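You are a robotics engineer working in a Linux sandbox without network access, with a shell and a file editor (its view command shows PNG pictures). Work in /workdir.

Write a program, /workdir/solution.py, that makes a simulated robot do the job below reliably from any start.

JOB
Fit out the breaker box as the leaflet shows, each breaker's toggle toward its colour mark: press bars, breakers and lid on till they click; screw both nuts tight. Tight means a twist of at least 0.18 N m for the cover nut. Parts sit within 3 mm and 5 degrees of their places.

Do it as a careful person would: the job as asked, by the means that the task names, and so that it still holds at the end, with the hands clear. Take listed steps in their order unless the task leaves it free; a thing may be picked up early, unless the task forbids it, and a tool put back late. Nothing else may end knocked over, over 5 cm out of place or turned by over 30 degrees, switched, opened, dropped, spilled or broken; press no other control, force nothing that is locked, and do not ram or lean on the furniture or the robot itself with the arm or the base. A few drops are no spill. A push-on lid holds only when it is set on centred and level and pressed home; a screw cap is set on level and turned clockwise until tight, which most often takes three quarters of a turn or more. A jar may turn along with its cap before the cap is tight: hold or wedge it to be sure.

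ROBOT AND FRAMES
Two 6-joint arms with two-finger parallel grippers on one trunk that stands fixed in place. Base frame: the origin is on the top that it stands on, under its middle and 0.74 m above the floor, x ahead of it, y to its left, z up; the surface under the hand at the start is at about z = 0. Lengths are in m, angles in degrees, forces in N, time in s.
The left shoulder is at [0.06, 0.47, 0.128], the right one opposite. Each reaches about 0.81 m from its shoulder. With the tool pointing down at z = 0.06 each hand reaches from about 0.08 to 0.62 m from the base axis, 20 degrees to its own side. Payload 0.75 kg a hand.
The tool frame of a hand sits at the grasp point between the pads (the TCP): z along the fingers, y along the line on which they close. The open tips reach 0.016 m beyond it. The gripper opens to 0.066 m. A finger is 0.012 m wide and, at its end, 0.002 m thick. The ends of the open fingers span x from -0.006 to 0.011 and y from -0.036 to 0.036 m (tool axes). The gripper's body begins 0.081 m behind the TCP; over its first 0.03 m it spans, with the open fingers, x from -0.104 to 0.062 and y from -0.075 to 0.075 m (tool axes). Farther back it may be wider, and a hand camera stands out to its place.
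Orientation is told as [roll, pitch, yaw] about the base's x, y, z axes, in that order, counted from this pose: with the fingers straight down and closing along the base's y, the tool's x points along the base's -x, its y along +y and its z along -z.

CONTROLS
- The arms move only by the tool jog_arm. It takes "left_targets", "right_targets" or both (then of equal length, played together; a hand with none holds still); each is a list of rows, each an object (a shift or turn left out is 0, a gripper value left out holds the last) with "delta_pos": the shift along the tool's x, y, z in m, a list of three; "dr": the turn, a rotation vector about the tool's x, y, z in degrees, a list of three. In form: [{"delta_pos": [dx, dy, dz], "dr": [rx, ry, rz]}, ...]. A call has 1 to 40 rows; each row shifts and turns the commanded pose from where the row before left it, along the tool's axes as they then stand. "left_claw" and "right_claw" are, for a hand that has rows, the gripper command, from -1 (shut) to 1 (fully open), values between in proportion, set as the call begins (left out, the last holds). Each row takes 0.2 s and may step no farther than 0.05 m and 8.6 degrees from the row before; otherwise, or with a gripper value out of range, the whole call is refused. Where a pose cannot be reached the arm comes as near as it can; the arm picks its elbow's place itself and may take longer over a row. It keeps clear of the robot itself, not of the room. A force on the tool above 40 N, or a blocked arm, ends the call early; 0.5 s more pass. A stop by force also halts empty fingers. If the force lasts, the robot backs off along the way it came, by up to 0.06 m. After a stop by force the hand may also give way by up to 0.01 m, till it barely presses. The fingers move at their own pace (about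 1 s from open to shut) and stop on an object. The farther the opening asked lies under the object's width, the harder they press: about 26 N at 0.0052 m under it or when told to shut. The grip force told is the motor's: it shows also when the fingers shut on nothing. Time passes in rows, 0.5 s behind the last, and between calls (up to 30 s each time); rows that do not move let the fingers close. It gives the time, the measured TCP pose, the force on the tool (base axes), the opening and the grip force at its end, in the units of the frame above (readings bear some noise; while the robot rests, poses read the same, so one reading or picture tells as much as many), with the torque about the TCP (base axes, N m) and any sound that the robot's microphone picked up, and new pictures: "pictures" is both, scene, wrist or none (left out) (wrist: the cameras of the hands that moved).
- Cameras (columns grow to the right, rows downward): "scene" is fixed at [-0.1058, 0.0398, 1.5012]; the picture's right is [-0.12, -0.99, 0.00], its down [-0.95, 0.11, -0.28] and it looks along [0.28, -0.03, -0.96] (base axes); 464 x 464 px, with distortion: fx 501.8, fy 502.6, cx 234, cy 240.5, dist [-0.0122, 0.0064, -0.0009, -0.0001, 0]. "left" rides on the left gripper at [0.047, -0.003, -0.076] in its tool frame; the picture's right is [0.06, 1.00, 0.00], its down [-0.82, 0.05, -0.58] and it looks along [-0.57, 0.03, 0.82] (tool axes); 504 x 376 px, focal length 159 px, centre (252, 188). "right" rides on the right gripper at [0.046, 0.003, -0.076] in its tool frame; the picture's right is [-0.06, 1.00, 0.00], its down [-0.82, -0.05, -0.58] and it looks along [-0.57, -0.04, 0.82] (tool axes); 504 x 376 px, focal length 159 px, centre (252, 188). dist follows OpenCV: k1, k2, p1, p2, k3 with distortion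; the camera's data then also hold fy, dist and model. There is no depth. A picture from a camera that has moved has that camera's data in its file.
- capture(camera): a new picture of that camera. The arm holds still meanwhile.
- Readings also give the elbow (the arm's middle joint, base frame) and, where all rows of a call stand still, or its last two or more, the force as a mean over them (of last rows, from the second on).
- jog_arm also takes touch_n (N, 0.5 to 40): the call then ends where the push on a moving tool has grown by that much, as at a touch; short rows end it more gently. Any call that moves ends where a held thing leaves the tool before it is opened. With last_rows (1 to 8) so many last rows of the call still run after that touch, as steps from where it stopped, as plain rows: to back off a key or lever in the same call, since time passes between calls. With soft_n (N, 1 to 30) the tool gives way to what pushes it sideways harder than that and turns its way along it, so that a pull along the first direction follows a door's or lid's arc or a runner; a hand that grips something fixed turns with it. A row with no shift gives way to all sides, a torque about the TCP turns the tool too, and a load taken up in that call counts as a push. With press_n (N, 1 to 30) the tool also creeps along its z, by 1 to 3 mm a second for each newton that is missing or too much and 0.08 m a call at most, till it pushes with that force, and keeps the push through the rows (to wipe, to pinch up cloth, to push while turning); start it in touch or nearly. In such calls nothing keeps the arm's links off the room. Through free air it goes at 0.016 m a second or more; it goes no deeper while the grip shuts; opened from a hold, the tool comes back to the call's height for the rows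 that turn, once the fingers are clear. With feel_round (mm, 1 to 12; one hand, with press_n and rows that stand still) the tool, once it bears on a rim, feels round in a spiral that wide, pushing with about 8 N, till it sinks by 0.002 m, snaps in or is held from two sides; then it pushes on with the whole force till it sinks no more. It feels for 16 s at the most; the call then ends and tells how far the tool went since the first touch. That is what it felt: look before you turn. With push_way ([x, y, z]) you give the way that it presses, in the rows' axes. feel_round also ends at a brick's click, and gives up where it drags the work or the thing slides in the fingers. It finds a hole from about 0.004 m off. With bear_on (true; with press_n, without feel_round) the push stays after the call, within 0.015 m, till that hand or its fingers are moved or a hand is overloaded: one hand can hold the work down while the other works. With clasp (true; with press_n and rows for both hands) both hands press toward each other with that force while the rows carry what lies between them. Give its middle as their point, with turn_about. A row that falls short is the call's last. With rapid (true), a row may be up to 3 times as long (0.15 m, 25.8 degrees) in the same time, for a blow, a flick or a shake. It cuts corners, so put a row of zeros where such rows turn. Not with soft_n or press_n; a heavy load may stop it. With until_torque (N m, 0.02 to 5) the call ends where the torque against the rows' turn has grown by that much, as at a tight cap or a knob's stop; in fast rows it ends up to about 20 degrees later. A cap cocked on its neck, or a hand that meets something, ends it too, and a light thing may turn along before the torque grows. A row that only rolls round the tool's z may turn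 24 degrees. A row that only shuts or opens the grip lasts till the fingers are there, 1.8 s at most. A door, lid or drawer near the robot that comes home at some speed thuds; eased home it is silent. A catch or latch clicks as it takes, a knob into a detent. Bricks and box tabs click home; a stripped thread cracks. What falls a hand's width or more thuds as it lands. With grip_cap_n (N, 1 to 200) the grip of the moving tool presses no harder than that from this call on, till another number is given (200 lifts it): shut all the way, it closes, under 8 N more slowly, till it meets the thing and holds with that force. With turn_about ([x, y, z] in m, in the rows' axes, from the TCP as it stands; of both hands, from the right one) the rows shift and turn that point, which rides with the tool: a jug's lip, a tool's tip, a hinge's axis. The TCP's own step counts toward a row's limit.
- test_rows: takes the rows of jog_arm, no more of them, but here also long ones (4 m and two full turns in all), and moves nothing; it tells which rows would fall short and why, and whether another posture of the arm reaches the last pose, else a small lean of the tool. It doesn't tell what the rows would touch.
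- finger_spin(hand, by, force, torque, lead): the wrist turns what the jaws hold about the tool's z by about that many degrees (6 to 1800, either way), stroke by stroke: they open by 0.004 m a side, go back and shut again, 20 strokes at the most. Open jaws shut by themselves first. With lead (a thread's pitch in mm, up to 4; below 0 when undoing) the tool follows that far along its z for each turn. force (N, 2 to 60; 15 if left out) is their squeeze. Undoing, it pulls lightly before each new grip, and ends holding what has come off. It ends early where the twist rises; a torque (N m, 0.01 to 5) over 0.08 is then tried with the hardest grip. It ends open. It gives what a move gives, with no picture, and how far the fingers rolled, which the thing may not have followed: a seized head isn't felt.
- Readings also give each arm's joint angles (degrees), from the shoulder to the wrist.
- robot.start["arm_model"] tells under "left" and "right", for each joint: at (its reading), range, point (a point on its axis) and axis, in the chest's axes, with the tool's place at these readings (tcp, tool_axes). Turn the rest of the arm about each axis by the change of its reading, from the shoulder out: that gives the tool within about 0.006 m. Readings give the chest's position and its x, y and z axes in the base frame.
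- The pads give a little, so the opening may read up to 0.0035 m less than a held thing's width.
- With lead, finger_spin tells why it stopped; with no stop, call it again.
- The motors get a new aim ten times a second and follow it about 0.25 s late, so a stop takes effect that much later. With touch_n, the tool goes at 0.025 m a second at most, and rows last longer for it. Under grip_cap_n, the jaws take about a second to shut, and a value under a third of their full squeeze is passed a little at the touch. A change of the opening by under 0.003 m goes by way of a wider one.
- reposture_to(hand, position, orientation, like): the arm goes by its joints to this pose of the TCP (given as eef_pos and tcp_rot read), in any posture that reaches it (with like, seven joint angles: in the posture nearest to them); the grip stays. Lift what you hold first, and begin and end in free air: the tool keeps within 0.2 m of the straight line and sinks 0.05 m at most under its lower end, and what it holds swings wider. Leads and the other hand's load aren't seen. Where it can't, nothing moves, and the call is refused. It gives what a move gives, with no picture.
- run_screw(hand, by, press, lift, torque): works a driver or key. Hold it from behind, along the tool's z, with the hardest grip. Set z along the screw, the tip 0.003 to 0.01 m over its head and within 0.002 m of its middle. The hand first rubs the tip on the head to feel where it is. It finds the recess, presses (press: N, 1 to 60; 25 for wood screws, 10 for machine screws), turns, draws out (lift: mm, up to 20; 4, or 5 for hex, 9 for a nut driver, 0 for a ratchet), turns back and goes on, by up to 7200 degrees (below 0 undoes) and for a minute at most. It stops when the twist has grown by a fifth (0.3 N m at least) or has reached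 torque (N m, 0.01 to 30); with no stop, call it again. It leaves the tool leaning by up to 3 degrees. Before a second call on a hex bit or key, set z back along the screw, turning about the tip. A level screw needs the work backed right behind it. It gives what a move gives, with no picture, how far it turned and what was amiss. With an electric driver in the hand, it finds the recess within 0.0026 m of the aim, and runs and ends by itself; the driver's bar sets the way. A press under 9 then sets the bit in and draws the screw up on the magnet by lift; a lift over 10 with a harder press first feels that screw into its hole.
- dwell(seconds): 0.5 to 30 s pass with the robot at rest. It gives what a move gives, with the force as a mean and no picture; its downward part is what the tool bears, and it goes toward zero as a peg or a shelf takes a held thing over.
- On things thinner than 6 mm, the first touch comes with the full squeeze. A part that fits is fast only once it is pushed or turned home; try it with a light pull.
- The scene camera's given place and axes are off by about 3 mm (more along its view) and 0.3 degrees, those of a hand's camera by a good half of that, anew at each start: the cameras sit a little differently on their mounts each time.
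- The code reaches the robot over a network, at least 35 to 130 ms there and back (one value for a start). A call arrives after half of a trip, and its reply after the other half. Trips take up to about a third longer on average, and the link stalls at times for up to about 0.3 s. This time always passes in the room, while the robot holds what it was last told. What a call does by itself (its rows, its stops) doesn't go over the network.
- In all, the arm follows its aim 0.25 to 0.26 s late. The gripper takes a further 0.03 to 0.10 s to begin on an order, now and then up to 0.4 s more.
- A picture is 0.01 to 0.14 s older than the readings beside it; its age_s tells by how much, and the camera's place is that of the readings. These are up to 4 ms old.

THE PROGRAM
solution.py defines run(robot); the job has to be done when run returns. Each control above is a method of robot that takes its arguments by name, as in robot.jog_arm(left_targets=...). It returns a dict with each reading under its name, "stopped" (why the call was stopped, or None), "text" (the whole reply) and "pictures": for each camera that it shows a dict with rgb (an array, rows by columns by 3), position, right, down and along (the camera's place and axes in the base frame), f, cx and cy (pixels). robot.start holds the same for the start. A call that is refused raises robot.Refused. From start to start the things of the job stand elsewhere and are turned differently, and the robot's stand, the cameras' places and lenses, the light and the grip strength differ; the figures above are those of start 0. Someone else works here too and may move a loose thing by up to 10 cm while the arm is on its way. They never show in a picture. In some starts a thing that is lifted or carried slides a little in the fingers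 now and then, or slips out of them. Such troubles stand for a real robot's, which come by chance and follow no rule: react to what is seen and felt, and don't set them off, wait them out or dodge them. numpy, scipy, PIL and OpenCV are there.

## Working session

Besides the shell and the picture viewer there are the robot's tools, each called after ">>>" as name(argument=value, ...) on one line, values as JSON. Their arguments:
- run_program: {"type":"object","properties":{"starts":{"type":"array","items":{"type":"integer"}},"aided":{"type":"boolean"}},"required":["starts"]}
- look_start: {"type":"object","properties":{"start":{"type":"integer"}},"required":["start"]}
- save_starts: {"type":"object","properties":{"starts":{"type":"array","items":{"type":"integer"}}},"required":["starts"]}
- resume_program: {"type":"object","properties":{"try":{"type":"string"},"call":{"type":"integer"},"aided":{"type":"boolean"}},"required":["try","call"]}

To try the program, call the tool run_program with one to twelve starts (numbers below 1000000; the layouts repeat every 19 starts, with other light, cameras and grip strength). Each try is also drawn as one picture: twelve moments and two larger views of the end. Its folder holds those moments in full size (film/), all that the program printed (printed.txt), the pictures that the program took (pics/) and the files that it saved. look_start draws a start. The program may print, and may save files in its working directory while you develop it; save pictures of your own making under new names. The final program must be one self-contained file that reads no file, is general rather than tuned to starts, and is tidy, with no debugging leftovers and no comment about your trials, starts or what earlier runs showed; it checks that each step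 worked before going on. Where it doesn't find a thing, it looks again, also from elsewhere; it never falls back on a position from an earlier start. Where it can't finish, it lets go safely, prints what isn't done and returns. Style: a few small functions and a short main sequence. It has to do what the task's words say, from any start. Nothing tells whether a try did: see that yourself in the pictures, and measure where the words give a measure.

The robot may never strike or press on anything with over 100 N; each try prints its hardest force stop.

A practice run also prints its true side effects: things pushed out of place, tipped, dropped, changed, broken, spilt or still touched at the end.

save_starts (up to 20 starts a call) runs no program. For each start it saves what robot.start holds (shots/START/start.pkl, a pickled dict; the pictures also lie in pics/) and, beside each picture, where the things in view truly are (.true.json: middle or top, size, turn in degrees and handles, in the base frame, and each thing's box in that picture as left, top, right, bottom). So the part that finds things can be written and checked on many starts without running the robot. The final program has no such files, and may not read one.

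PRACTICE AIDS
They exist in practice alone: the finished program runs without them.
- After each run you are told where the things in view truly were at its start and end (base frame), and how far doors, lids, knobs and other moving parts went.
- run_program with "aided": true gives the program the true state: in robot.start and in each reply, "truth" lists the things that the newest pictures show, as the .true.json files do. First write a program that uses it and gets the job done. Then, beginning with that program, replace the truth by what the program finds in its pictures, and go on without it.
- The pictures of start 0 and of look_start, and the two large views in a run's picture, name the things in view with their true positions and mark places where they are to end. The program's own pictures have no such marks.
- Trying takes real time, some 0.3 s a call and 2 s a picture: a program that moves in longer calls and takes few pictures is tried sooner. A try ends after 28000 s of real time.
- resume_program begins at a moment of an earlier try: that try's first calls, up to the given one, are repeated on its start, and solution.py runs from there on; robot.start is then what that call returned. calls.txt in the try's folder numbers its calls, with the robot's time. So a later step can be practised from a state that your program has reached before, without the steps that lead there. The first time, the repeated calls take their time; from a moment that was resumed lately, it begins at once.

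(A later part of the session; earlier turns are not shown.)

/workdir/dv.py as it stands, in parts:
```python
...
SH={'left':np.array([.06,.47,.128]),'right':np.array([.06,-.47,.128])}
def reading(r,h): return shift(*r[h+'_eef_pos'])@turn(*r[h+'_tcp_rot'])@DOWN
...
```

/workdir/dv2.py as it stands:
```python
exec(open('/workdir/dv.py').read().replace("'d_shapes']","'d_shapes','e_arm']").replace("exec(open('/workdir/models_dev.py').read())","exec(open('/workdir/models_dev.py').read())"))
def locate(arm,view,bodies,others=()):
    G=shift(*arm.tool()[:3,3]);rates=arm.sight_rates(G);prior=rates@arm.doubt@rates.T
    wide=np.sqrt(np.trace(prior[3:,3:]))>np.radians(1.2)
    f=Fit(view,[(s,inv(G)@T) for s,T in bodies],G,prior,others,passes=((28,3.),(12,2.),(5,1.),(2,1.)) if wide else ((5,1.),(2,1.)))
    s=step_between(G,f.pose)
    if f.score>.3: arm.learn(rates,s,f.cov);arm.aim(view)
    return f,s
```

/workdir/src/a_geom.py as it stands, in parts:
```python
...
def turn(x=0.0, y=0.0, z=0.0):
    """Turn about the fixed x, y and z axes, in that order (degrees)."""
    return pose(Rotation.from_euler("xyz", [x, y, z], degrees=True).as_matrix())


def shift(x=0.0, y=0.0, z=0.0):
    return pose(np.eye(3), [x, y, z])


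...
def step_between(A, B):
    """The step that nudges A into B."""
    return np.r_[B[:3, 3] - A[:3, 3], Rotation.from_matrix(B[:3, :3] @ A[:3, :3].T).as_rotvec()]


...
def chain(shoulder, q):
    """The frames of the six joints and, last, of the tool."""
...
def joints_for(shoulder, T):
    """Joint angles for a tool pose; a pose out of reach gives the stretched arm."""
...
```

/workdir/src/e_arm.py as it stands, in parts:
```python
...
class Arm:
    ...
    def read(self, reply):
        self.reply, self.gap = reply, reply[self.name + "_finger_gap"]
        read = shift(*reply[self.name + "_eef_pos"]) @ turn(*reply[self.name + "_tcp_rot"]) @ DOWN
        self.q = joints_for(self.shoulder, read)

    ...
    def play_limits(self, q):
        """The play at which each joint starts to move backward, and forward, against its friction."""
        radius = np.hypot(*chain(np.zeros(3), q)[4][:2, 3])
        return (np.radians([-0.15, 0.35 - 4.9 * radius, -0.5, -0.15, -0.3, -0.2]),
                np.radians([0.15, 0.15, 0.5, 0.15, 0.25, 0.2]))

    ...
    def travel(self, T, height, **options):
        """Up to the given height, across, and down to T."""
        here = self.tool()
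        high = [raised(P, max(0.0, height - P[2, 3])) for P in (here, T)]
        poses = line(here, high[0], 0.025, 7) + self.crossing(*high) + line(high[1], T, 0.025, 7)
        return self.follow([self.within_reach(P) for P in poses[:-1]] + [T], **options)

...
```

View /workdir/v/a.png

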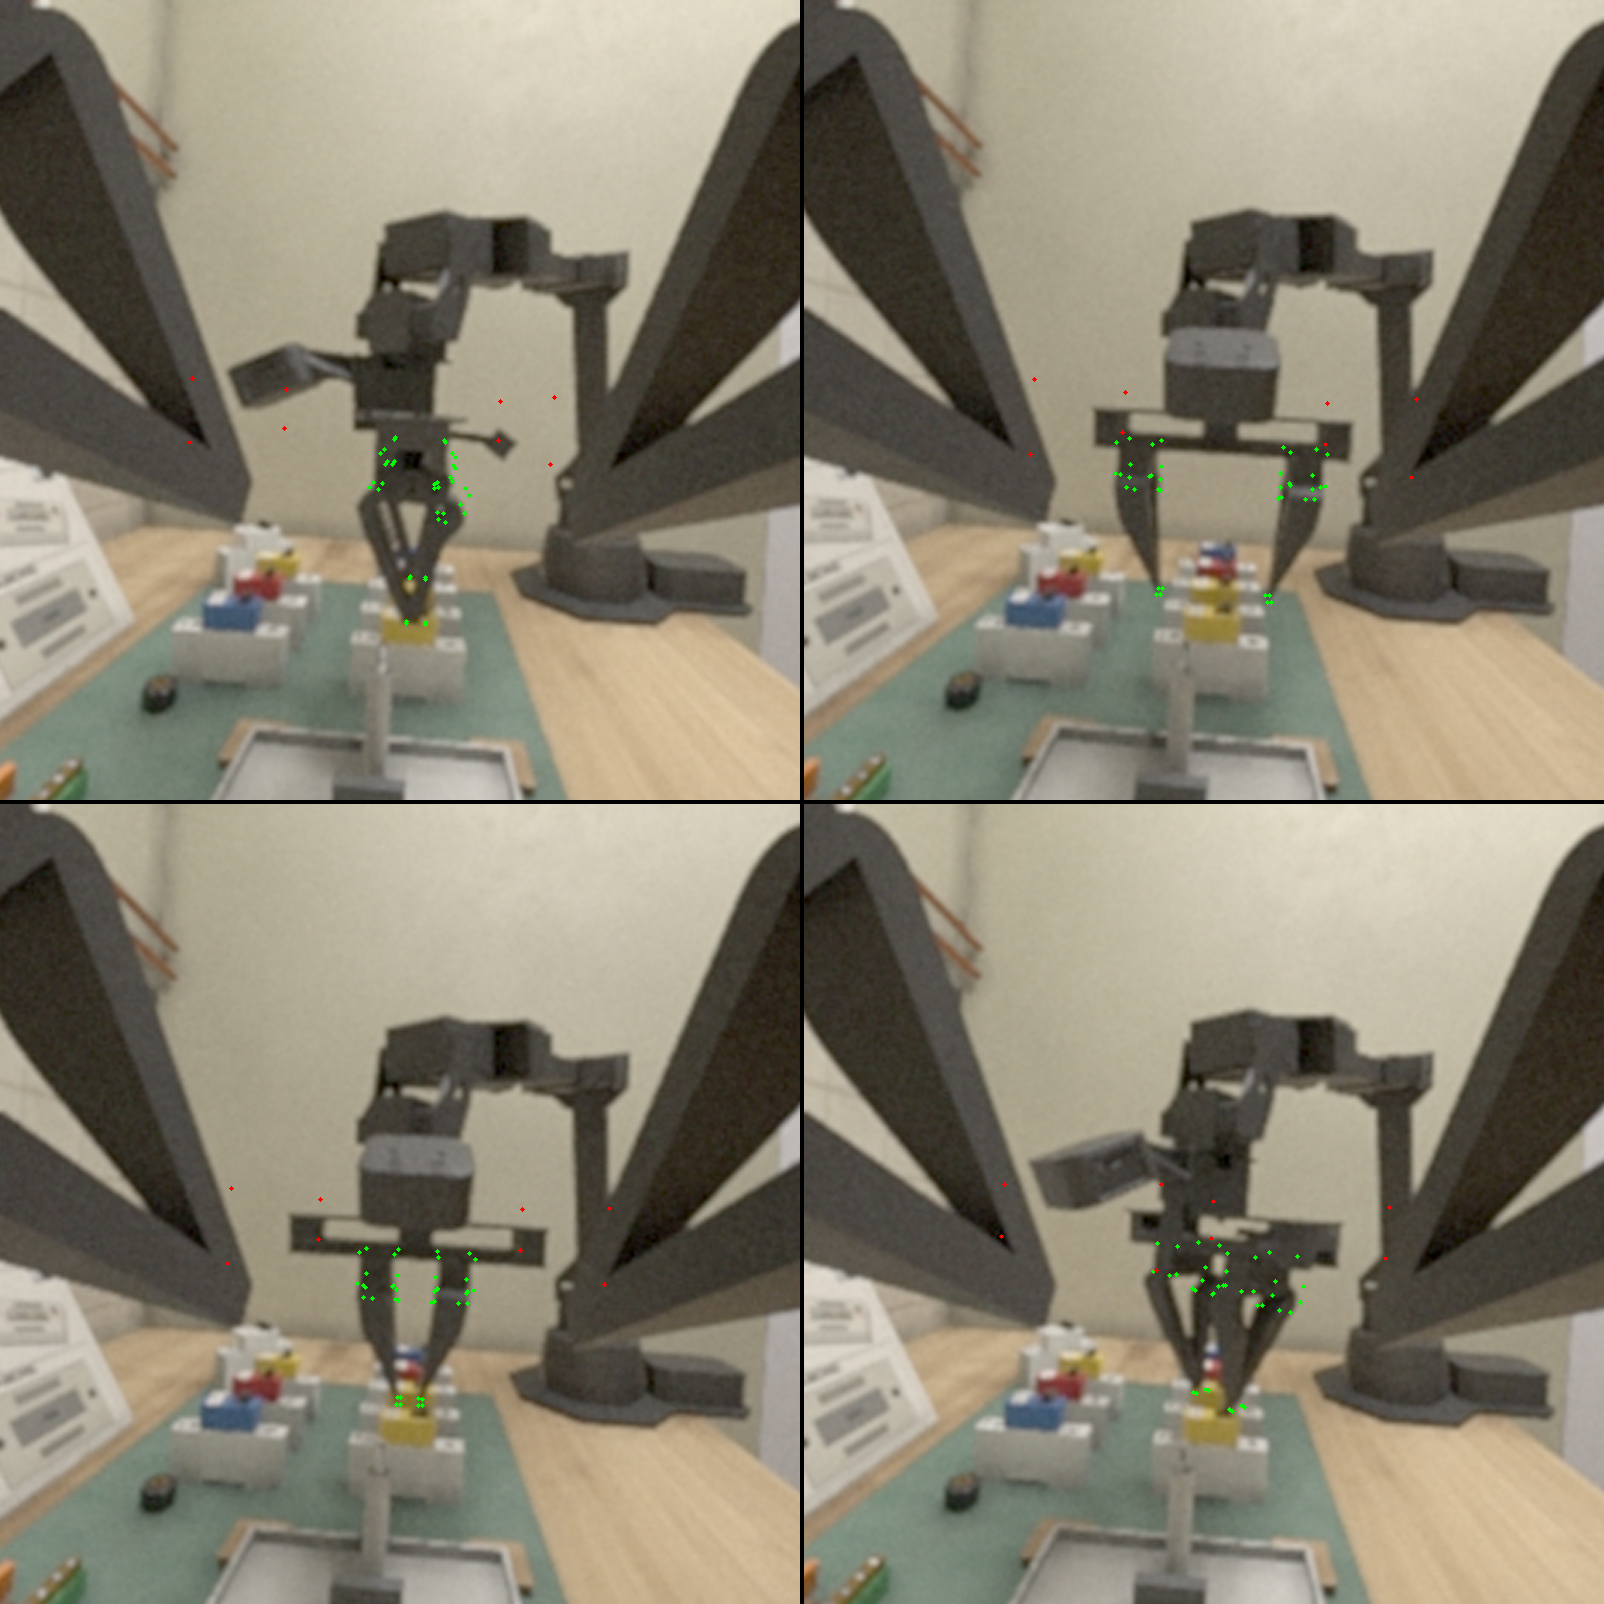

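View /workdir/v/b.png

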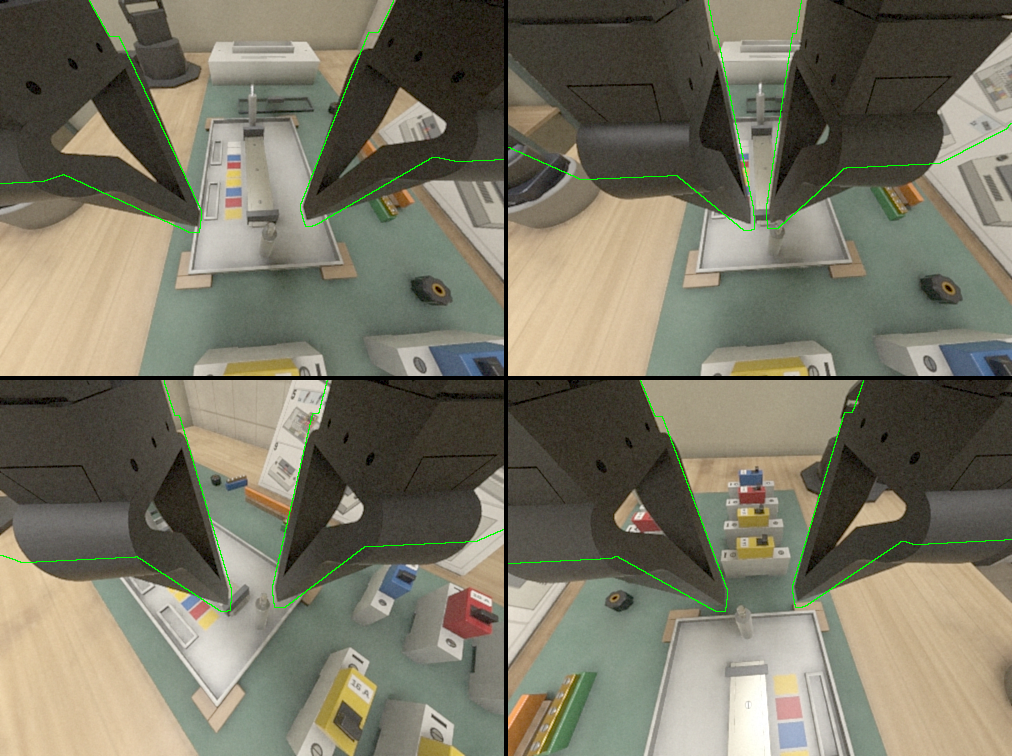

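```bash
cd /workdir && cat > t12.py <<'EOF'
exec(open('dv2.py').read())
log,slog=pickle.load(open('runs/008_start2/log.pkl','rb'))
a=Arm.__new__(Arm)
cum=None
for k,n,t,q0,want,play,q,play2 in slog:
    if n==0 and t==0: cum=q0+play;print()
    goal=q0+want;b,f=a.play_limits(goal)
    share=np.clip(np.abs(want)/np.radians(.1),0,1);pn=play+share*(np.where(want>0,f,b)-play)
    d=want+pn-play;cum=cum+d
    print(k,n,t,' | '.join('%5.2f %5.2f %5.2f'%tuple(np.degrees([d[j],(q-q0)[j],(cum-q)[j]])) for j in range(6)))
EOF
python3 t12.py
```

```text
0 0 0  0.03 -0.04  0.08 |  0.30  0.57 -0.29 | -1.41 -0.78 -0.13 |  0.29  0.28  0.10 | -0.10 -0.44  0.05 |  0.19 -0.11  0.10
0 0 1  0.09  0.01  0.16 | -1.95  0.08 -2.31 |  1.00  0.12  0.74 | -0.17 -0.02 -0.05 |  0.55  0.60 -0.00 |  0.25  0.22  0.13
0 0 2  0.04 -0.01  0.21 | -0.51 -0.29 -2.53 |  0.24  0.37  0.61 | -0.06 -0.07 -0.04 | -0.55 -0.36 -0.19 | -0.31 -0.10 -0.08
0 0 3  0.05  0.02  0.24 | -0.23 -0.39 -2.37 | -1.00  0.01 -0.40 |  0.11  0.08 -0.01 |  0.55 -0.15  0.51 |  0.10  0.00  0.01
0 1 0  0.41  0.49  0.15 |  2.34  0.05 -0.07 |  3.17  2.27  0.49 | -0.10 -0.13  0.01 | -3.00 -2.52  0.03 |  0.58  0.47  0.13
0 1 1 -0.27 -0.01 -0.12 |  0.51  0.42  0.02 | -1.00  0.08 -0.58 |  0.20  0.08  0.13 |  0.40 -0.22  0.65 | -0.30 -0.04 -0.12
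0 1 2 -0.08 -0.07 -0.12 |  0.09  0.30 -0.19 | -0.18 -0.41 -0.35 |  0.00  0.13  0.01 |  0.29  0.30  0.63 | -0.05 -0.11 -0.06
0 1 3 -0.01 -0.05 -0.08 | -1.94 -0.00 -2.13 |  1.00  0.17  0.48 | -0.28 -0.31  0.03 | -0.08  0.12  0.43 |  0.29  0.44 -0.21
0 2 0 -0.22 -0.13 -0.16 | -0.86 -0.81 -2.18 | -2.88 -1.78 -0.62 |  0.30  0.15  0.18 |  2.68  2.34  0.77 | -0.58 -0.61 -0.17
0 2 1 -0.04 -0.16 -0.04 | -0.05 -0.09 -2.15 | -0.10 -0.26 -0.46 |  0.03  0.23 -0.02 |  0.12  0.36  0.54 |  0.17 -0.01  0.01
0 2 2  0.30  0.01  0.25 |  0.63  0.01 -1.54 |  1.00  0.42  0.12 | -0.30 -0.01 -0.31 | -0.55 -0.22  0.20 |  0.14  0.00  0.14
0 2 3  0.11  0.11  0.25 |  0.23 -0.01 -1.29 | -1.00 -0.29 -0.59 | -0.19 -0.25 -0.24 | -0.02 -0.07  0.25 |  0.07  0.08  0.13
0 3 0 -0.56 -0.01 -0.29 |  1.77  0.41  0.07 |  2.85  1.96  0.30 |  0.22 -0.03  0.02 | -2.54 -2.28  0.00 | -0.64 -0.07 -0.44
0 3 1 -0.24 -0.31 -0.21 |  0.31  0.42 -0.04 | -0.90 -0.07 -0.54 |  0.10 -0.04  0.16 | -0.20 -0.26  0.06 | -0.23 -0.31 -0.35
0 3 2  0.24 -0.01  0.03 | -1.94  0.00 -1.99 | -0.04 -0.21 -0.36 |  0.14  0.34 -0.03 |  0.36  0.05  0.38 |  0.35 -0.00  0.00
0 3 3  0.08  0.13 -0.02 | -0.11  0.06 -2.16 |  0.94  0.35  0.22 | -0.30 -0.41  0.07 |  0.03  0.05  0.35 |  0.09  0.15 -0.06
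0 4 0  0.20  0.11  0.07 | -1.06 -0.93 -2.28 | -2.21 -1.49 -0.50 |  0.30  0.24  0.13 |  2.26  1.98  0.63 |  0.20  0.10  0.04
0 4 1  0.03  0.07  0.03 | -0.13 -0.18 -2.24 |  1.00 -0.07  0.57 | -0.10 -0.05  0.08 |  0.08  0.34  0.37 |  0.04 -0.00  0.08
0 4 2 -0.14 -0.03 -0.08 |  0.86 -0.03 -1.35 |  0.19  0.53  0.22 |  0.05  0.27 -0.14 | -0.55 -0.36  0.18 |  0.04  0.08  0.03
0 4 3 -0.01  0.03 -0.12 |  0.78 -0.03 -0.54 | -1.00 -0.19 -0.58 | -0.24 -0.30 -0.08 |  0.55 -0.06  0.79 | -0.19  0.01 -0.17
0 5 0 -0.41 -0.46 -0.07 |  1.34  0.96 -0.17 |  2.16  1.24  0.34 |  0.21  0.12  0.01 | -2.75 -2.14  0.18 | -0.47 -0.55 -0.09
0 5 1  0.30  0.17  0.06 |  0.18  0.32 -0.31 | -0.77 -0.15 -0.29 | -0.15 -0.15  0.01 | -0.06 -0.14  0.26 |  0.40  0.21  0.10
0 5 2 -0.05 -0.01  0.02 | -1.94  0.02 -2.27 |  0.56  0.00  0.27 |  0.22  0.02  0.21 |  0.47  0.10  0.63 |  0.02  0.48 -0.37
0 5 3 -0.01  0.00  0.01 | -0.16 -0.13 -2.30 |  0.17  0.20  0.23 |  0.07  0.10  0.17 | -0.09 -0.01  0.56 | -0.46 -0.43 -0.40

1 0 0  0.10  0.02  0.17 | -2.57  0.00 -2.42 |  0.77  0.64  0.63 |  0.04  0.16  0.02 | -0.78 -0.81 -0.27 | -0.16 -0.56  0.20
1 0 1  0.04  0.21 -0.00 | -0.23 -0.09 -2.56 |  0.13  0.14  0.62 | -0.30 -0.63  0.36 |  0.17 -0.14  0.04 |  0.40  0.76 -0.16
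1 0 2 -0.30 -0.08 -0.23 | -0.14 -0.42 -2.29 | -0.14  0.31  0.18 |  0.51  0.33  0.53 |  0.38  0.04  0.38 | -0.40 -0.22 -0.34
1 0 3 -0.09 -0.32 -0.00 |  2.34  0.06 -0.02 | -0.86 -0.28 -0.41 |  0.18  0.87 -0.16 |  0.13  0.31  0.20 | -0.14 -0.85  0.36
1 1 0  0.36  0.17  0.18 |  1.35  1.24  0.09 |  1.46  0.47  0.58 | -0.52 -0.60 -0.08 | -2.17 -1.50 -0.47 |  0.35  0.27  0.44
1 1 1  0.11  0.17  0.13 |  0.11  0.21 -0.00 | -0.09  0.17  0.31 |  0.26  0.02  0.17 | -0.30 -0.64 -0.13 |  0.08  0.41  0.11
1 1 2 -0.20  0.00 -0.08 | -2.31  0.04 -2.35 | -0.91 -0.59  0.00 |  0.07 -0.11  0.34 |  0.55  0.32  0.10 | -0.40 -0.37  0.07
1 1 3 -0.08 -0.05 -0.11 | -0.13  0.00 -2.49 |  1.00  0.81  0.19 |  0.17  0.46  0.06 |  0.02 -0.19  0.31 |  0.17 -0.08  0.33
1 2 0  0.45  0.08  0.26 | -2.36 -2.31 -2.54 |  1.49  1.20  0.49 | -0.46 -0.03 -0.37 |  0.92  0.91  0.33 |  0.60  0.41  0.51
1 2 1  0.07  0.21  0.12 | -0.09 -0.08 -2.54 | -1.00 -0.24 -0.27 | -0.41 -0.83  0.05 |  0.01  0.18  0.16 |  0.08  0.41  0.18
1 2 2 -0.30 -0.07 -0.11 | -0.01 -0.03 -2.53 |  1.00  0.17  0.56 |  0.42  0.31  0.17 | -0.55 -0.12 -0.27 | -0.40 -0.25  0.03
1 2 3 -0.07 -0.01 -0.17 |  0.45 -0.09 -1.98 | -0.34  0.16  0.06 |  0.11  0.02  0.25 | -0.05 -0.29 -0.03 | -0.08 -0.04 -0.00
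1 3 0 -0.30 -0.39 -0.08 |  3.68  1.66  0.04 | -1.07 -0.66 -0.36 |  0.36  0.49  0.12 | -1.31 -1.25 -0.09 | -0.66 -0.91  0.25
1 3 1  0.27  0.06  0.14 |  0.27  0.35 -0.05 |  0.54 -0.27  0.45 | -0.30 -0.29  0.11 |  0.55  0.12  0.34 |  0.40  0.19  0.45
1 3 2  0.03  0.04  0.12 | -2.09  0.03 -2.17 |  0.46  0.63  0.29 |  0.30  0.26  0.14 |  0.06  0.12  0.28 |  0.06 -0.04  0.55
1 3 3 -0.05  0.14 -0.06 | -0.26 -0.08 -2.34 | -1.00 -0.56 -0.16 | -0.30 -0.32  0.16 | -0.36 -0.07 -0.01 |  0.10  0.67 -0.02
1 4 0 -0.88 -0.79 -0.15 | -0.44 -0.27 -2.51 | -1.95 -1.68 -0.44 |  0.27  0.14  0.30 |  2.80  2.24  0.54 | -0.68 -0.80  0.11
1 4 1  0.05 -0.10  0.01 | -0.16 -0.06 -2.61 | -0.03 -0.59  0.13 |  0.04  0.04  0.30 |  0.20  0.68  0.06 |  0.40  0.48  0.03
1 4 2  0.25  0.09  0.16 | -0.10 -0.18 -2.52 |  1.00  0.74  0.39 |  0.01  0.01  0.30 | -0.55 -0.56  0.07 | -0.40 -0.40  0.03
1 4 3  0.03  0.02  0.17 |  1.95 -0.08 -0.50 | -1.00 -0.01 -0.60 | -0.02  0.14  0.15 |  0.44  0.16  0.35 |  0.23  0.06  0.21
1 5 0  0.20  0.11  0.26 |  1.50  0.81  0.20 |  1.40  0.37  0.43 | -0.05 -0.01  0.12 | -2.10 -1.57 -0.17 | -0.44 -0.16 -0.07
1 5 1  0.09  0.05  0.30 |  0.46  0.58  0.07 |  0.03  0.12  0.34 | -0.01  0.20 -0.10 | -0.16 -0.28 -0.05 | -0.05 -0.38  0.26
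1 5 2  0.04  0.15  0.19 | -2.36 -0.00 -2.29 | -0.94 -0.24 -0.37 | -0.21 -0.37  0.07 |  0.55  0.30  0.20 |  0.40  0.29  0.37
1 5 3 -0.30  0.05 -0.15 | -0.13 -0.09 -2.33 |  0.94  0.51  0.07 |  0.30  0.07  0.30 | -0.55 -0.53  0.19 |  0.04  0.18  0.23

2 0 0 -0.57 -0.67  0.12 | -1.36  0.03 -1.24 | -0.63  0.01 -0.97 | -0.75 -0.62 -0.28 |  0.91  0.34  0.82 | -0.73 -0.73  0.20
2 0 1  0.30  0.31  0.11 | -0.40 -0.29 -1.35 | -0.47 -0.46 -0.98 | -0.13 -0.46  0.06 |  0.57  0.64  0.75 |  0.40  0.49  0.11
2 0 2 -0.15 -0.12  0.08 | -0.11 -0.22 -1.23 | -0.01 -0.14 -0.85 |  0.33  0.17  0.21 | -0.39  0.05  0.31 | -0.37 -0.28  0.02
2 0 3  0.14 -0.00  0.22 |  0.99  0.00 -0.24 |  1.00  0.40 -0.25 |  0.16  0.36  0.01 | -0.16 -0.03  0.18 |  0.37  0.18  0.22
2 1 0  0.12  0.00  0.34 |  1.72  1.35  0.12 |  2.03  1.67  0.10 | -0.30 -0.12 -0.16 | -3.71 -3.29 -0.24 |  0.06 -0.05  0.32
2 1 1  0.12  0.08  0.38 |  0.36  0.30  0.18 |  0.08  0.25 -0.07 | -0.08 -0.05 -0.19 | -0.43 -0.64 -0.03 |  0.10  0.08  0.34
2 1 2  0.04  0.15  0.27 |  0.06  0.20  0.04 | -1.00 -0.43 -0.64 | -0.03 -0.16 -0.05 |  0.55  0.19  0.33 |  0.02  0.22  0.14
2 1 3 -0.30 -0.09  0.06 | -1.00 -0.04 -0.92 |  1.00  0.30  0.06 |  0.30  0.02  0.22 |  0.03 -0.04  0.40 | -0.40 -0.10 -0.16
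2 2 0  0.44  0.13  0.37 | -1.38 -1.00 -1.30 | -3.20 -2.16 -0.97 |  0.11  0.17  0.17 |  3.54  3.28  0.65 |  0.29 -0.05  0.17
2 2 1  0.01  0.16  0.21 | -0.38 -0.47 -1.21 | -0.07 -0.17 -0.88 | -0.19 -0.04  0.02 |  0.25  0.19  0.71 |  0.17  0.18  0.16
2 2 2 -0.30 -0.17  0.08 |  0.91 -0.02 -0.28 |  0.95  0.45 -0.38 | -0.02  0.00 -0.01 |  0.06  0.15  0.62 | -0.32 -0.17  0.01
2 2 3  0.07 -0.26  0.42 |  0.10 -0.05 -0.13 | -0.95 -0.20 -1.13 | -0.03 -0.01 -0.02 | -0.51  0.03  0.08 |  0.30 -0.26  0.57
2 3 0  0.65  0.21  0.86 |  1.63  0.68  0.82 |  2.79  1.98 -0.32 | -0.01  0.12 -0.15 | -3.55 -3.31 -0.16 |  0.72  0.37  0.92
2 3 1  0.44  0.67  0.63 |  0.95  1.04  0.72 | -1.00 -0.19 -1.13 | -0.12 -0.11 -0.16 | -0.24 -0.23 -0.16 |  0.35  0.71  0.56
2 3 2 -0.30 -0.01  0.34 | -0.94  0.07 -0.29 |  0.00 -0.12 -1.01 | -0.01 -0.07 -0.10 | -0.00 -0.26  0.10 | -0.40 -0.09  0.25
2 3 3 -0.22  0.07  0.05 | -0.16 -0.04 -0.41 |  1.00  0.05 -0.06 |  0.20 -0.08  0.18 |  0.55  0.26  0.38 | -0.27  0.11 -0.14
2 4 0 -0.05 -0.05  0.04 | -1.09 -0.43 -1.07 | -3.50 -2.68 -0.87 |  0.14  0.25  0.07 |  3.53  3.55  0.36 | -0.15 -0.45  0.17
2 4 1 -0.00  0.01  0.03 | -0.64 -0.44 -1.27 |  1.00  0.08  0.05 | -0.30 -0.32  0.09 | -0.19  0.06  0.11 |  0.40  0.42  0.15
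2 4 2 -0.01  0.01  0.01 | -0.21 -0.26 -1.23 |  0.10  0.25 -0.10 |  0.30 -0.02  0.41 | -0.32 -0.22  0.01 | -0.40  0.01 -0.26
2 4 3 -0.02 -0.07  0.06 |  0.44  0.01 -0.80 | -1.00 -0.02 -1.08 |  0.23  0.48  0.15 |  0.51 -0.02  0.54 | -0.13 -0.24 -0.15
2 5 0  0.55  0.44  0.17 |  1.36  0.16  0.40 |  3.60  2.64 -0.11 | -0.30 -0.11 -0.04 | -3.91 -3.20 -0.17 |  0.65  0.38  0.11
2 5 1 -0.30 -0.16  0.03 |  0.65  0.57  0.48 | -0.34  0.15 -0.60 | -0.15 -0.00 -0.18 | -0.16 -0.36  0.03 | -0.11 -0.17  0.17
2 5 2  0.08 -0.10  0.20 |  0.08  0.27  0.29 | -0.66 -0.20 -1.07 | -0.14 -0.09 -0.23 |  0.55 -0.01  0.59 |  0.14 -0.06  0.38
2 5 3  0.22 -0.06  0.49 | -1.00 -0.02 -0.69 |  0.15 -0.04 -0.87 | -0.05  0.06 -0.34 |  0.21  0.15  0.65 |  0.20 -0.08  0.66
```

```bash
cd /workdir && cat > t13.py <<'EOF'
exec(open('dv2.py').read())
L=pickle.load(open('runs/007_start0/log.pkl','rb'))
print({k:v for k,v in L[0]['r'].items() if k!='pictures'})
D=[];E=[]
for e in L:
    h=e['h'];r=e['r'];T=reading(r,h);q=joints_for(SH[h],T);qr=np.array(r[h+'_joint angles'])
    qr=np.delete(qr,2)
    D.append(np.degrees(q)-qr);E.append(step_between(chain(SH[h],np.radians(qr))[-1],T)*np.r_[[1e3]*3,[57.3]*3])
D=np.array(D);E=np.array(E);print(D[:12]);print(D.mean(0),D.std(0));print(E.mean(0),E.std(0))
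s=pickle.load(open('shots/0/start.pkl','rb'));print(s['arm_model']['right'])
EOF
python3 t13.py
```

```text
{'stopped': None, 'text': "clock: 5.9\nleft_eef_pos: [0.3964, 0.4694, 0.2428]\nleft_tcp_rot: [0.1, 0.7, 0.0]\nleft_ft_force: [0.3, -0.4, 0.8]\nleft_torque: [0.01, 0.08, -0.01]\nleft_finger_gap: 0.0659\nleft_gripper_force: 0.1\nleft_joint angles: [0.1, -3.9, 0.0, 91.8, -0.1, 92.8, 0.0]\nleft_elbow: [0.099, 0.47, 0.4309]\nright_eef_pos: [0.2901, -0.0439, 0.1269]\nright_tcp_rot: [10.1, 0.1, 0.4]\nright_ft_force: [0.2, 0.2, -3.0]\nright_torque: [-0.05, 0.0, 0.03]\nright_finger_gap: 0.0659\nright_gripper_force: 0.2\nright_joint angles: [59.5, 20.5, 0.0, 81.9, 5.7, 69.1, 57.4]\nright_elbow: [0.142, -0.3309, 0.388]\nright joints allow a turn about the tool's z of: [110.0, -230.0]\nchest position: [-0.0, -0.0002, 0.1279]\nchest axes: [[1.0, 0.0, 0.0], [0.0, 1.0, 0.0], [0.0, 0.0, 1.0]]", 'clock': 5.9, 'left_eef_pos': [0.3964, 0.4694, 0.2428], 'left_tcp_rot': [0.1, 0.7, 0.0], 'left_ft_force': [0.3, -0.4, 0.8], 'left_torque': [0.01, 0.08, -0.01], 'left_finger_gap': 0.0659, 'left_gripper_force': 0.1, 'left_joint angles': [0.1, -3.9, 0.0, 91.8, -0.1, 92.8, 0.0], 'left_elbow': [0.099, 0.47, 0.4309], 'right_eef_pos': [0.2901, -0.0439, 0.1269], 'right_tcp_rot': [10.1, 0.1, 0.4], 'right_ft_force': [0.2, 0.2, -3.0], 'right_torque': [-0.05, 0.0, 0.03], 'right_finger_gap': 0.0659, 'right_gripper_force': 0.2, 'right_joint angles': [59.5, 20.5, 0.0, 81.9, 5.7, 69.1, 57.4], 'right_elbow': [0.142, -0.3309, 0.388], "right joints allow a turn about the tool's z of": [110.0, -230.0], 'chest position': [-0.0, -0.0002, 0.1279], 'chest axes': [[1.0, 0.0, 0.0], [0.0, 1.0, 0.0], [0.0, 0.0, 1.0]], 'truth': [{'name': 'busbar comb', 'centre': [0.46, -0.025, 0.024], 'size': [0.162, 0.006, 0.025], 'yaw':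 -90.0, 'tilt': 0, 'foot_top_z': [0.011, 0.036]}, {'name': 'breaker box cover', 'centre': [0.341, 0.36, 0.045], 'size': [0.29, 0.17, 0.072], 'yaw': -10.0, 'tilt': 0, 'foot_top_z': [0.009, 0.082]}, {'name': 'earth terminal bar', 'centre': [0.416, -0.047, 0.021], 'size': [0.056, 0.012, 0.024], 'yaw': -117.0, 'tilt': 0, 'foot_top_z': [0.009, 0.033]}, {'name': 'neutral terminal bar', 'centre': [0.405, 0.057, 0.021], 'size': [0.056, 0.012, 0.024], 'yaw': 18.0, 'tilt': 0, 'foot_top_z': [0.009, 0.033]}, {'name': 'main breaker block', 'centre': [0.459, -0.467, 0.043], 'size': [0.036, 0.09, 0.074], 'yaw': -11.0, 'tilt': 8, 'foot_top_z': [0.0, 0.086]}, {'name': 'twenty amp breaker', 'centre': [0.395, -0.24, 0.046], 'size': [0.018, 0.09, 0.074], 'yaw': -90.0, 'tilt': 0, 'foot_top_z': [0.009, 0.083]}, {'name': 'ten amp breaker', 'centre': [0.25, -0.36, 0.046], 'size': [0.018, 0.09, 0.074], 'yaw': -90.0, 'tilt': 0, 'foot_top_z': [0.009, 0.083]}, {'name': 'sixteen amp breaker', 'centre': [0.25, -0.24, 0.046], 'size': [0.018, 0.09, 0.074], 'yaw': -90.0, 'tilt': 0, 'foot_top_z': [0.009, 0.083]}, {'name': 'sixteen amp breaker', 'centre': [0.395, -0.36, 0.046], 'size': [0.018, 0.09, 0.074], 'yaw': -90.0, 'tilt': 0, 'foot_top_z': [0.009, 0.083]}, {'name': 'twenty amp breaker', 'centre': [0.25, -0.42, 0.046], 'size': [0.018, 0.09, 0.074], 'yaw': -90.0, 'tilt': 0, 'foot_top_z': [0.009, 0.083]}, {'name': 'ten amp breaker', 'centre': [0.395, -0.3, 0.046], 'size': [0.018, 0.09, 0.074], 'yaw': -90.0, 'tilt': 0, 'foot_top_z': [0.009, 0.083]}, {'name': 'sixteen amp breaker', 'centre': [0.25, -0.3, 0.046], 'size': [0.018, 0.09, 0.074], 'yaw': -90.0, 'tilt': 0, 'foot_top_z': [0.009, 0.083]}, {'name': 'cover nut', 'centre': [0.485, -0.225, 0.019], 'size': [0.026, 0.026, 0.02], 'yaw': -66.0, 'tilt': 0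, 'foot_top_z': [0.009, 0.029]}, {'name': 'cover nut', 'centre': [0.169, -0.26, 0.019], 'size': [0.026, 0.026, 0.02], 'yaw': 153.0, 'tilt': 0, 'foot_top_z': [0.009, 0.029]}, {'name': 'window lid', 'centre': [0.384, 0.186, 0.021], 'size': [0.178, 0.059, 0.023], 'yaw': -9.0, 'tilt': 0, 'foot_top_z': [0.009, 0.032]}, {'name': 'breaker box back', 'centre': [0.265, -0.025, 0.052], 'size': [0.29, 0.17, 0.086], 'yaw': -90.0, 'tilt': 0, 'foot_top_z': [0.009, 0.095]}]}
[[ -0.04  -0.04 -89.93  -0.07  -0.08   0.05]
 [  0.04  -0.09 -89.93   0.01  -0.12   0.08]
 [  0.03  -0.07 -89.95  -0.12   0.03   0.03]
 [  0.03  -0.05 -89.85  -0.16  -0.02   0.21]
 [  0.02  -0.13 -89.87  -0.1   -0.08   0.03]
 [  0.02  -0.19 -89.74  -0.05  -0.11   0.07]
 [  0.04  -0.06 -89.93  -0.02   0.01   0.01]
 [  0.05  -0.07 -89.89  -0.06  -0.01   0.07]
 [ -0.04  -0.12 -89.91  -0.06   0.02   0.01]
 [ -0.01  -0.14 -89.83   0.06  -0.03  -0.04]
 [ -0.01  -0.1  -89.9   -0.01   0.03   0.07]
 [  0.03  -0.16 -89.82   0.02  -0.12   0.06]]
[-38.17  -0.1  -89.88   2.79  -0.03 -33.09] [48.78  0.04  0.05 28.75  0.05 96.54]
[380.68 121.37  25.74  39.19 -50.7   -9.75] [131.33 368.1   58.85  61.77  38.42  52.18]
{'at': [25.27, -17.73, 0.0, 104.7, -0.17, 93.48, 25.15], 'range': [[-175.0, 175.0], [-104.0, 70.0], [0.0, 0.0], [2.0, 178.0], [-175.0, 175.0], [-105.0, 126.0], [-175.0, 175.0]], 'point': [[0.06, -0.47, -0.048], [0.06, -0.47, 0.0], [0.06, -0.47, 0.0], [0.0287, -0.4848, 0.3039], [0.2093, -0.3995, 0.3145], [0.2996, -0.3569, 0.3198], [0.299, -0.3575, 0.215]], 'axis': [[0.0, 0.0, 1.0], [-0.4269, 0.9043, 0.0], [0.0, 0.0, 0.0], [-0.4269, 0.9043, 0.0], [0.903, 0.4263, 0.0529], [-0.4267, 0.9044, -0.0029], [-0.0058, -0.006, -1.0]], 'slides': [False, False, False, False, False, False, False], 'tcp': [0.2985, -0.3581, 0.12], 'tool_axes':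 [[-1.0, -0.0011, 0.005], [-0.0011, 1.0, -0.006], [-0.005, -0.006, -1.0]]}
```

```bash
cd /workdir && cat > solution.py <<'EOF'
exec(open('/workdir/dv2.py').read())
def run(robot):
    R=Arm(robot,'right')
    R.travel(shift(.3,-.15,.16)@turn(z=90)@DOWN,.2)
    T0=reading(R.reply,'right')
    def go(rows,tag,**k):
        r=robot.jog_arm(right_targets=[dict(delta_pos=[x*MM for x in d]) for d in rows],**k);s=step_between(T0,reading(r,'right'))
        print(tag,'%.1f'%r['clock'],(s[:3]*1e3).round(1),np.degrees(s[3:]).round(1),np.delete(r['right_joint angles'],2))
    for k in range(5): go([[0,0,0]],'zero')
    for k in range(3):
        r=robot.dwell(seconds=1);print('dwell',(step_between(T0,reading(r,'right'))[:3]*1e3).round(1))
    for k in range(3): go([[0,0,0]]*5,'zero5')
    for k in range(14): go([[0,.3,0]],'y+.3')
    for k in range(14): go([[0,-.3,0]],'y-.3')
    for k in range(4):
        go([[0,0,-10]],'up');go([[0,0,10]],'down');go([[0,0,0]],'zero')
    for k in range(4):
        go([[0,0,-10]],'up');go([[0,0,2]]*5+[[0,0,0]]*3,'slowdown')
    for k in range(14): go([[0,0,.3]],'z+.3')
EOF
```

```text
(no output)
```

>>> run_program(starts=[2], aided=true)

```text
start 2: the program ran to its end; ended at 69 s after 74 calls; force stops 0; side effects: none; picture: runs/009_start2/film.png
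truly, at the start (base frame, m): busbar comb middle [0.51, 0.025, 0.024], turned -90.0 degrees; breaker box cover middle [0.362, 0.44, 0.045], turned 177.0 degrees; earth terminal bar middle [0.482, -0.043, 0.021], turned 92.0 degrees; neutral terminal bar middle [0.532, 0.156, 0.021], turned -18.0 degrees; main breaker block middle [0.504, -0.408, 0.046], turned -43.0 degrees; twenty amp breaker middle [0.445, -0.19, 0.046], turned -90.0 degrees; ten amp breaker middle [0.3, -0.31, 0.046], turned -90.0 degrees; sixteen amp breaker middle [0.3, -0.19, 0.046], turned -90.0 degrees; sixteen amp breaker middle [0.445, -0.31, 0.046], turned -90.0 degrees; twenty amp breaker middle [0.3, -0.37, 0.046], turned -90.0 degrees; ten amp breaker middle [0.445, -0.25, 0.046], turned -90.0 degrees; sixteen amp breaker middle [0.3, -0.25, 0.046], turned -90.0 degrees; cover nut middle [0.507, 0.203, 0.019], turned -90.0 degrees; cover nut middle [0.48, -0.149, 0.019], turned 41.0 degrees; window lid middle [0.375, 0.237, 0.021], turned 0.0 degrees; breaker box back middle [0.315, 0.025, 0.052], turned -90.0 degrees
truly, at the end (base frame, m): busbar comb middle [0.51, 0.025, 0.024], turned -90.0 degrees; breaker box cover middle [0.362, 0.44, 0.045], turned 177.0 degrees; earth terminal bar middle [0.482, -0.043, 0.021], turned 92.0 degrees; neutral terminal bar middle [0.532, 0.156, 0.021], turned -18.0 degrees; main breaker block middle [0.504, -0.408, 0.046], turned -43.0 degrees; twenty amp breaker middle [0.445, -0.19, 0.046], turned -90.0 degrees; ten amp breaker middle [0.3, -0.31, 0.046], turned -90.0 degrees; sixteen amp breaker middle [0.3, -0.19, 0.046], turned -90.0 degrees; sixteen amp breaker middle [0.445, -0.31, 0.046], turned -90.0 degrees; twenty amp breaker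 middle [0.3, -0.37, 0.046], turned -90.0 degrees; ten amp breaker middle [0.445, -0.25, 0.046], turned -90.0 degrees; sixteen amp breaker middle [0.3, -0.25, 0.046], turned -90.0 degrees; cover nut middle [0.507, 0.203, 0.019], turned -90.0 degrees; cover nut middle [0.48, -0.149, 0.019], turned 41.0 degrees; window lid middle [0.375, 0.237, 0.021], turned 0.0 degrees; breaker box back middle [0.315, 0.025, 0.052], turned -90.0 degrees
 [ 53.3   8.4  91.7  -0.3  80.4 -37.2]
down 41.5 [ 0.   1.3 -2.9] [-0.3  0.2  0.3] [ 53.3   8.4  92.1  -0.3  79.3 -37.2]
zero 42.2 [-0.2  1.3 -3.8] [-0.3  0.2  0.3] [ 53.3   8.4  92.3  -0.3  79.1 -37.2]
up 43.0 [-0.7  0.7  1.4] [-0.7  0.5  0.3] [ 53.3   8.4  91.3  -0.3  80.6 -37.2]
down 43.7 [ 0.2  1.6 -1.7] [-0.3  0.1  0.3] [ 53.3   8.4  91.9  -0.3  79.4 -37.2]
zero 44.5 [ 0.4  1.7 -2.6] [-0.3  0.1  0.3] [ 53.3   8.4  92.1  -0.3  79.3 -37.2]
up 45.2 [-0.4  1.1  1.8] [-0.7  0.4  0.3] [ 53.3   8.4  91.2  -0.3  80.6 -37.2]
down 46.0 [ 0.3  2.1 -1.7] [-0.3  0.1  0.3] [ 53.3   8.5  91.9  -0.3  79.5 -37.2]
zero 46.7 [ 0.1  1.7 -2.4] [-0.3  0.1  0.3] [ 53.3   8.5  92.   -0.3  79.3 -37.2]
up 47.5 [-0.3  1.2  1.4] [-0.6  0.4  0.3] [ 53.3   8.5  91.2  -0.3  80.5 -37.2]
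slowdown 49.6 [ 0.5  2.1 -2.9] [-0.2  0.1  0.3] [ 53.3   8.5  92.   -0.3  79.2 -37.2]
up 50.3 [-0.3  1.5  1.3] [-0.6  0.4  0.3] [ 53.3   8.5  91.2  -0.3  80.4 -37.2]
slowdown 52.5 [ 0.1  1.9 -3.3] [-0.3  0.2  0.3] [ 53.3   8.5  92.1  -0.3  79.3 -37.2]
up 53.3 [-0.5  0.8  0.7] [-0.7  0.5  0.3] [ 53.3   8.5  91.3  -0.3  80.5 -37.2]
slowdown 55.5 [ 0.8  2.6 -1.3] [-0.1 -0.   0.3] [ 53.3   8.5  91.7  -0.3  79.4 -37.2]
up 56.2 [0.2 1.7 2.7] [-0.6  0.4  0.3] [ 53.3   8.5  90.9  -0.3  80.7 -37.2]
slowdown 58.3 [ 0.1  1.8 -4.2] [-0.4  0.2  0.3] [ 53.3   8.6  92.2  -0.3  79.1 -37.2]
z+.3 59.1 [ 0.   1.8 -4.4] [-0.4  0.2  0.3] [ 53.3   8.6  92.2  -0.3  79.1 -37.2]
z+.3 59.8 [ 0.   1.7 -4.5] [-0.4  0.2  0.3] [ 53.3   8.6  92.3  -0.3  79.1 -37.2]
z+.3 60.6 [ 0.   1.6 -5.1] [-0.3  0.2  0.3] [ 53.3   8.6  92.4  -0.3  78.9 -37.2]
z+.3 61.3 [ 0.   1.8 -5.5] [-0.3  0.2  0.3] [ 53.3   8.6  92.4  -0.3  78.8 -37.2]
z+.3 62.1 [ 0.1  1.8 -5.6] [-0.3  0.2  0.3] [ 53.3   8.6  92.5  -0.3  78.8 -37.2]
z+.3 62.8 [ 0.2  1.6 -5.9] [-0.3  0.2  0.3] [ 53.3   8.6  92.5  -0.3  78.8 -37.2]
z+.3 63.6 [ 0.2  1.6 -6.1] [-0.3  0.2  0.3] [ 53.3   8.6  92.5  -0.3  78.7 -37.2]
z+.3 64.3 [ 0.2  1.6 -6.2] [-0.3  0.2  0.3] [ 53.3   8.6  92.5  -0.3  78.7 -37.2]
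z+.3 65.1 [ 0.3  1.7 -6.4] [-0.3  0.2  0.3] [ 53.3   8.6  92.5  -0.3  78.7 -37.2]
z+.3 65.8 [ 0.1  1.8 -6.6] [-0.3  0.2  0.3] [ 53.3   8.6  92.6  -0.3  78.7 -37.2]
z+.3 66.6 [ 0.1  1.7 -6.8] [-0.3  0.2  0.3] [ 53.3   8.6  92.6  -0.3  78.6 -37.2]
z+.3 67.3 [ 0.1  1.7 -6.9] [-0.3  0.2  0.3] [ 53.3   8.6  92.6  -0.3  78.6 -37.2]
z+.3 68.1 [ 0.1  1.8 -7.1] [-0.3  0.2  0.3] [ 53.3   8.7  92.6  -0.3  78.5 -37.2]
z+.3 68.8 [ 0.   1.7 -7.2] [-0.3  0.2  0.3] [ 53.3   8.7  92.7  -0.3  78.5 -37.2]
```

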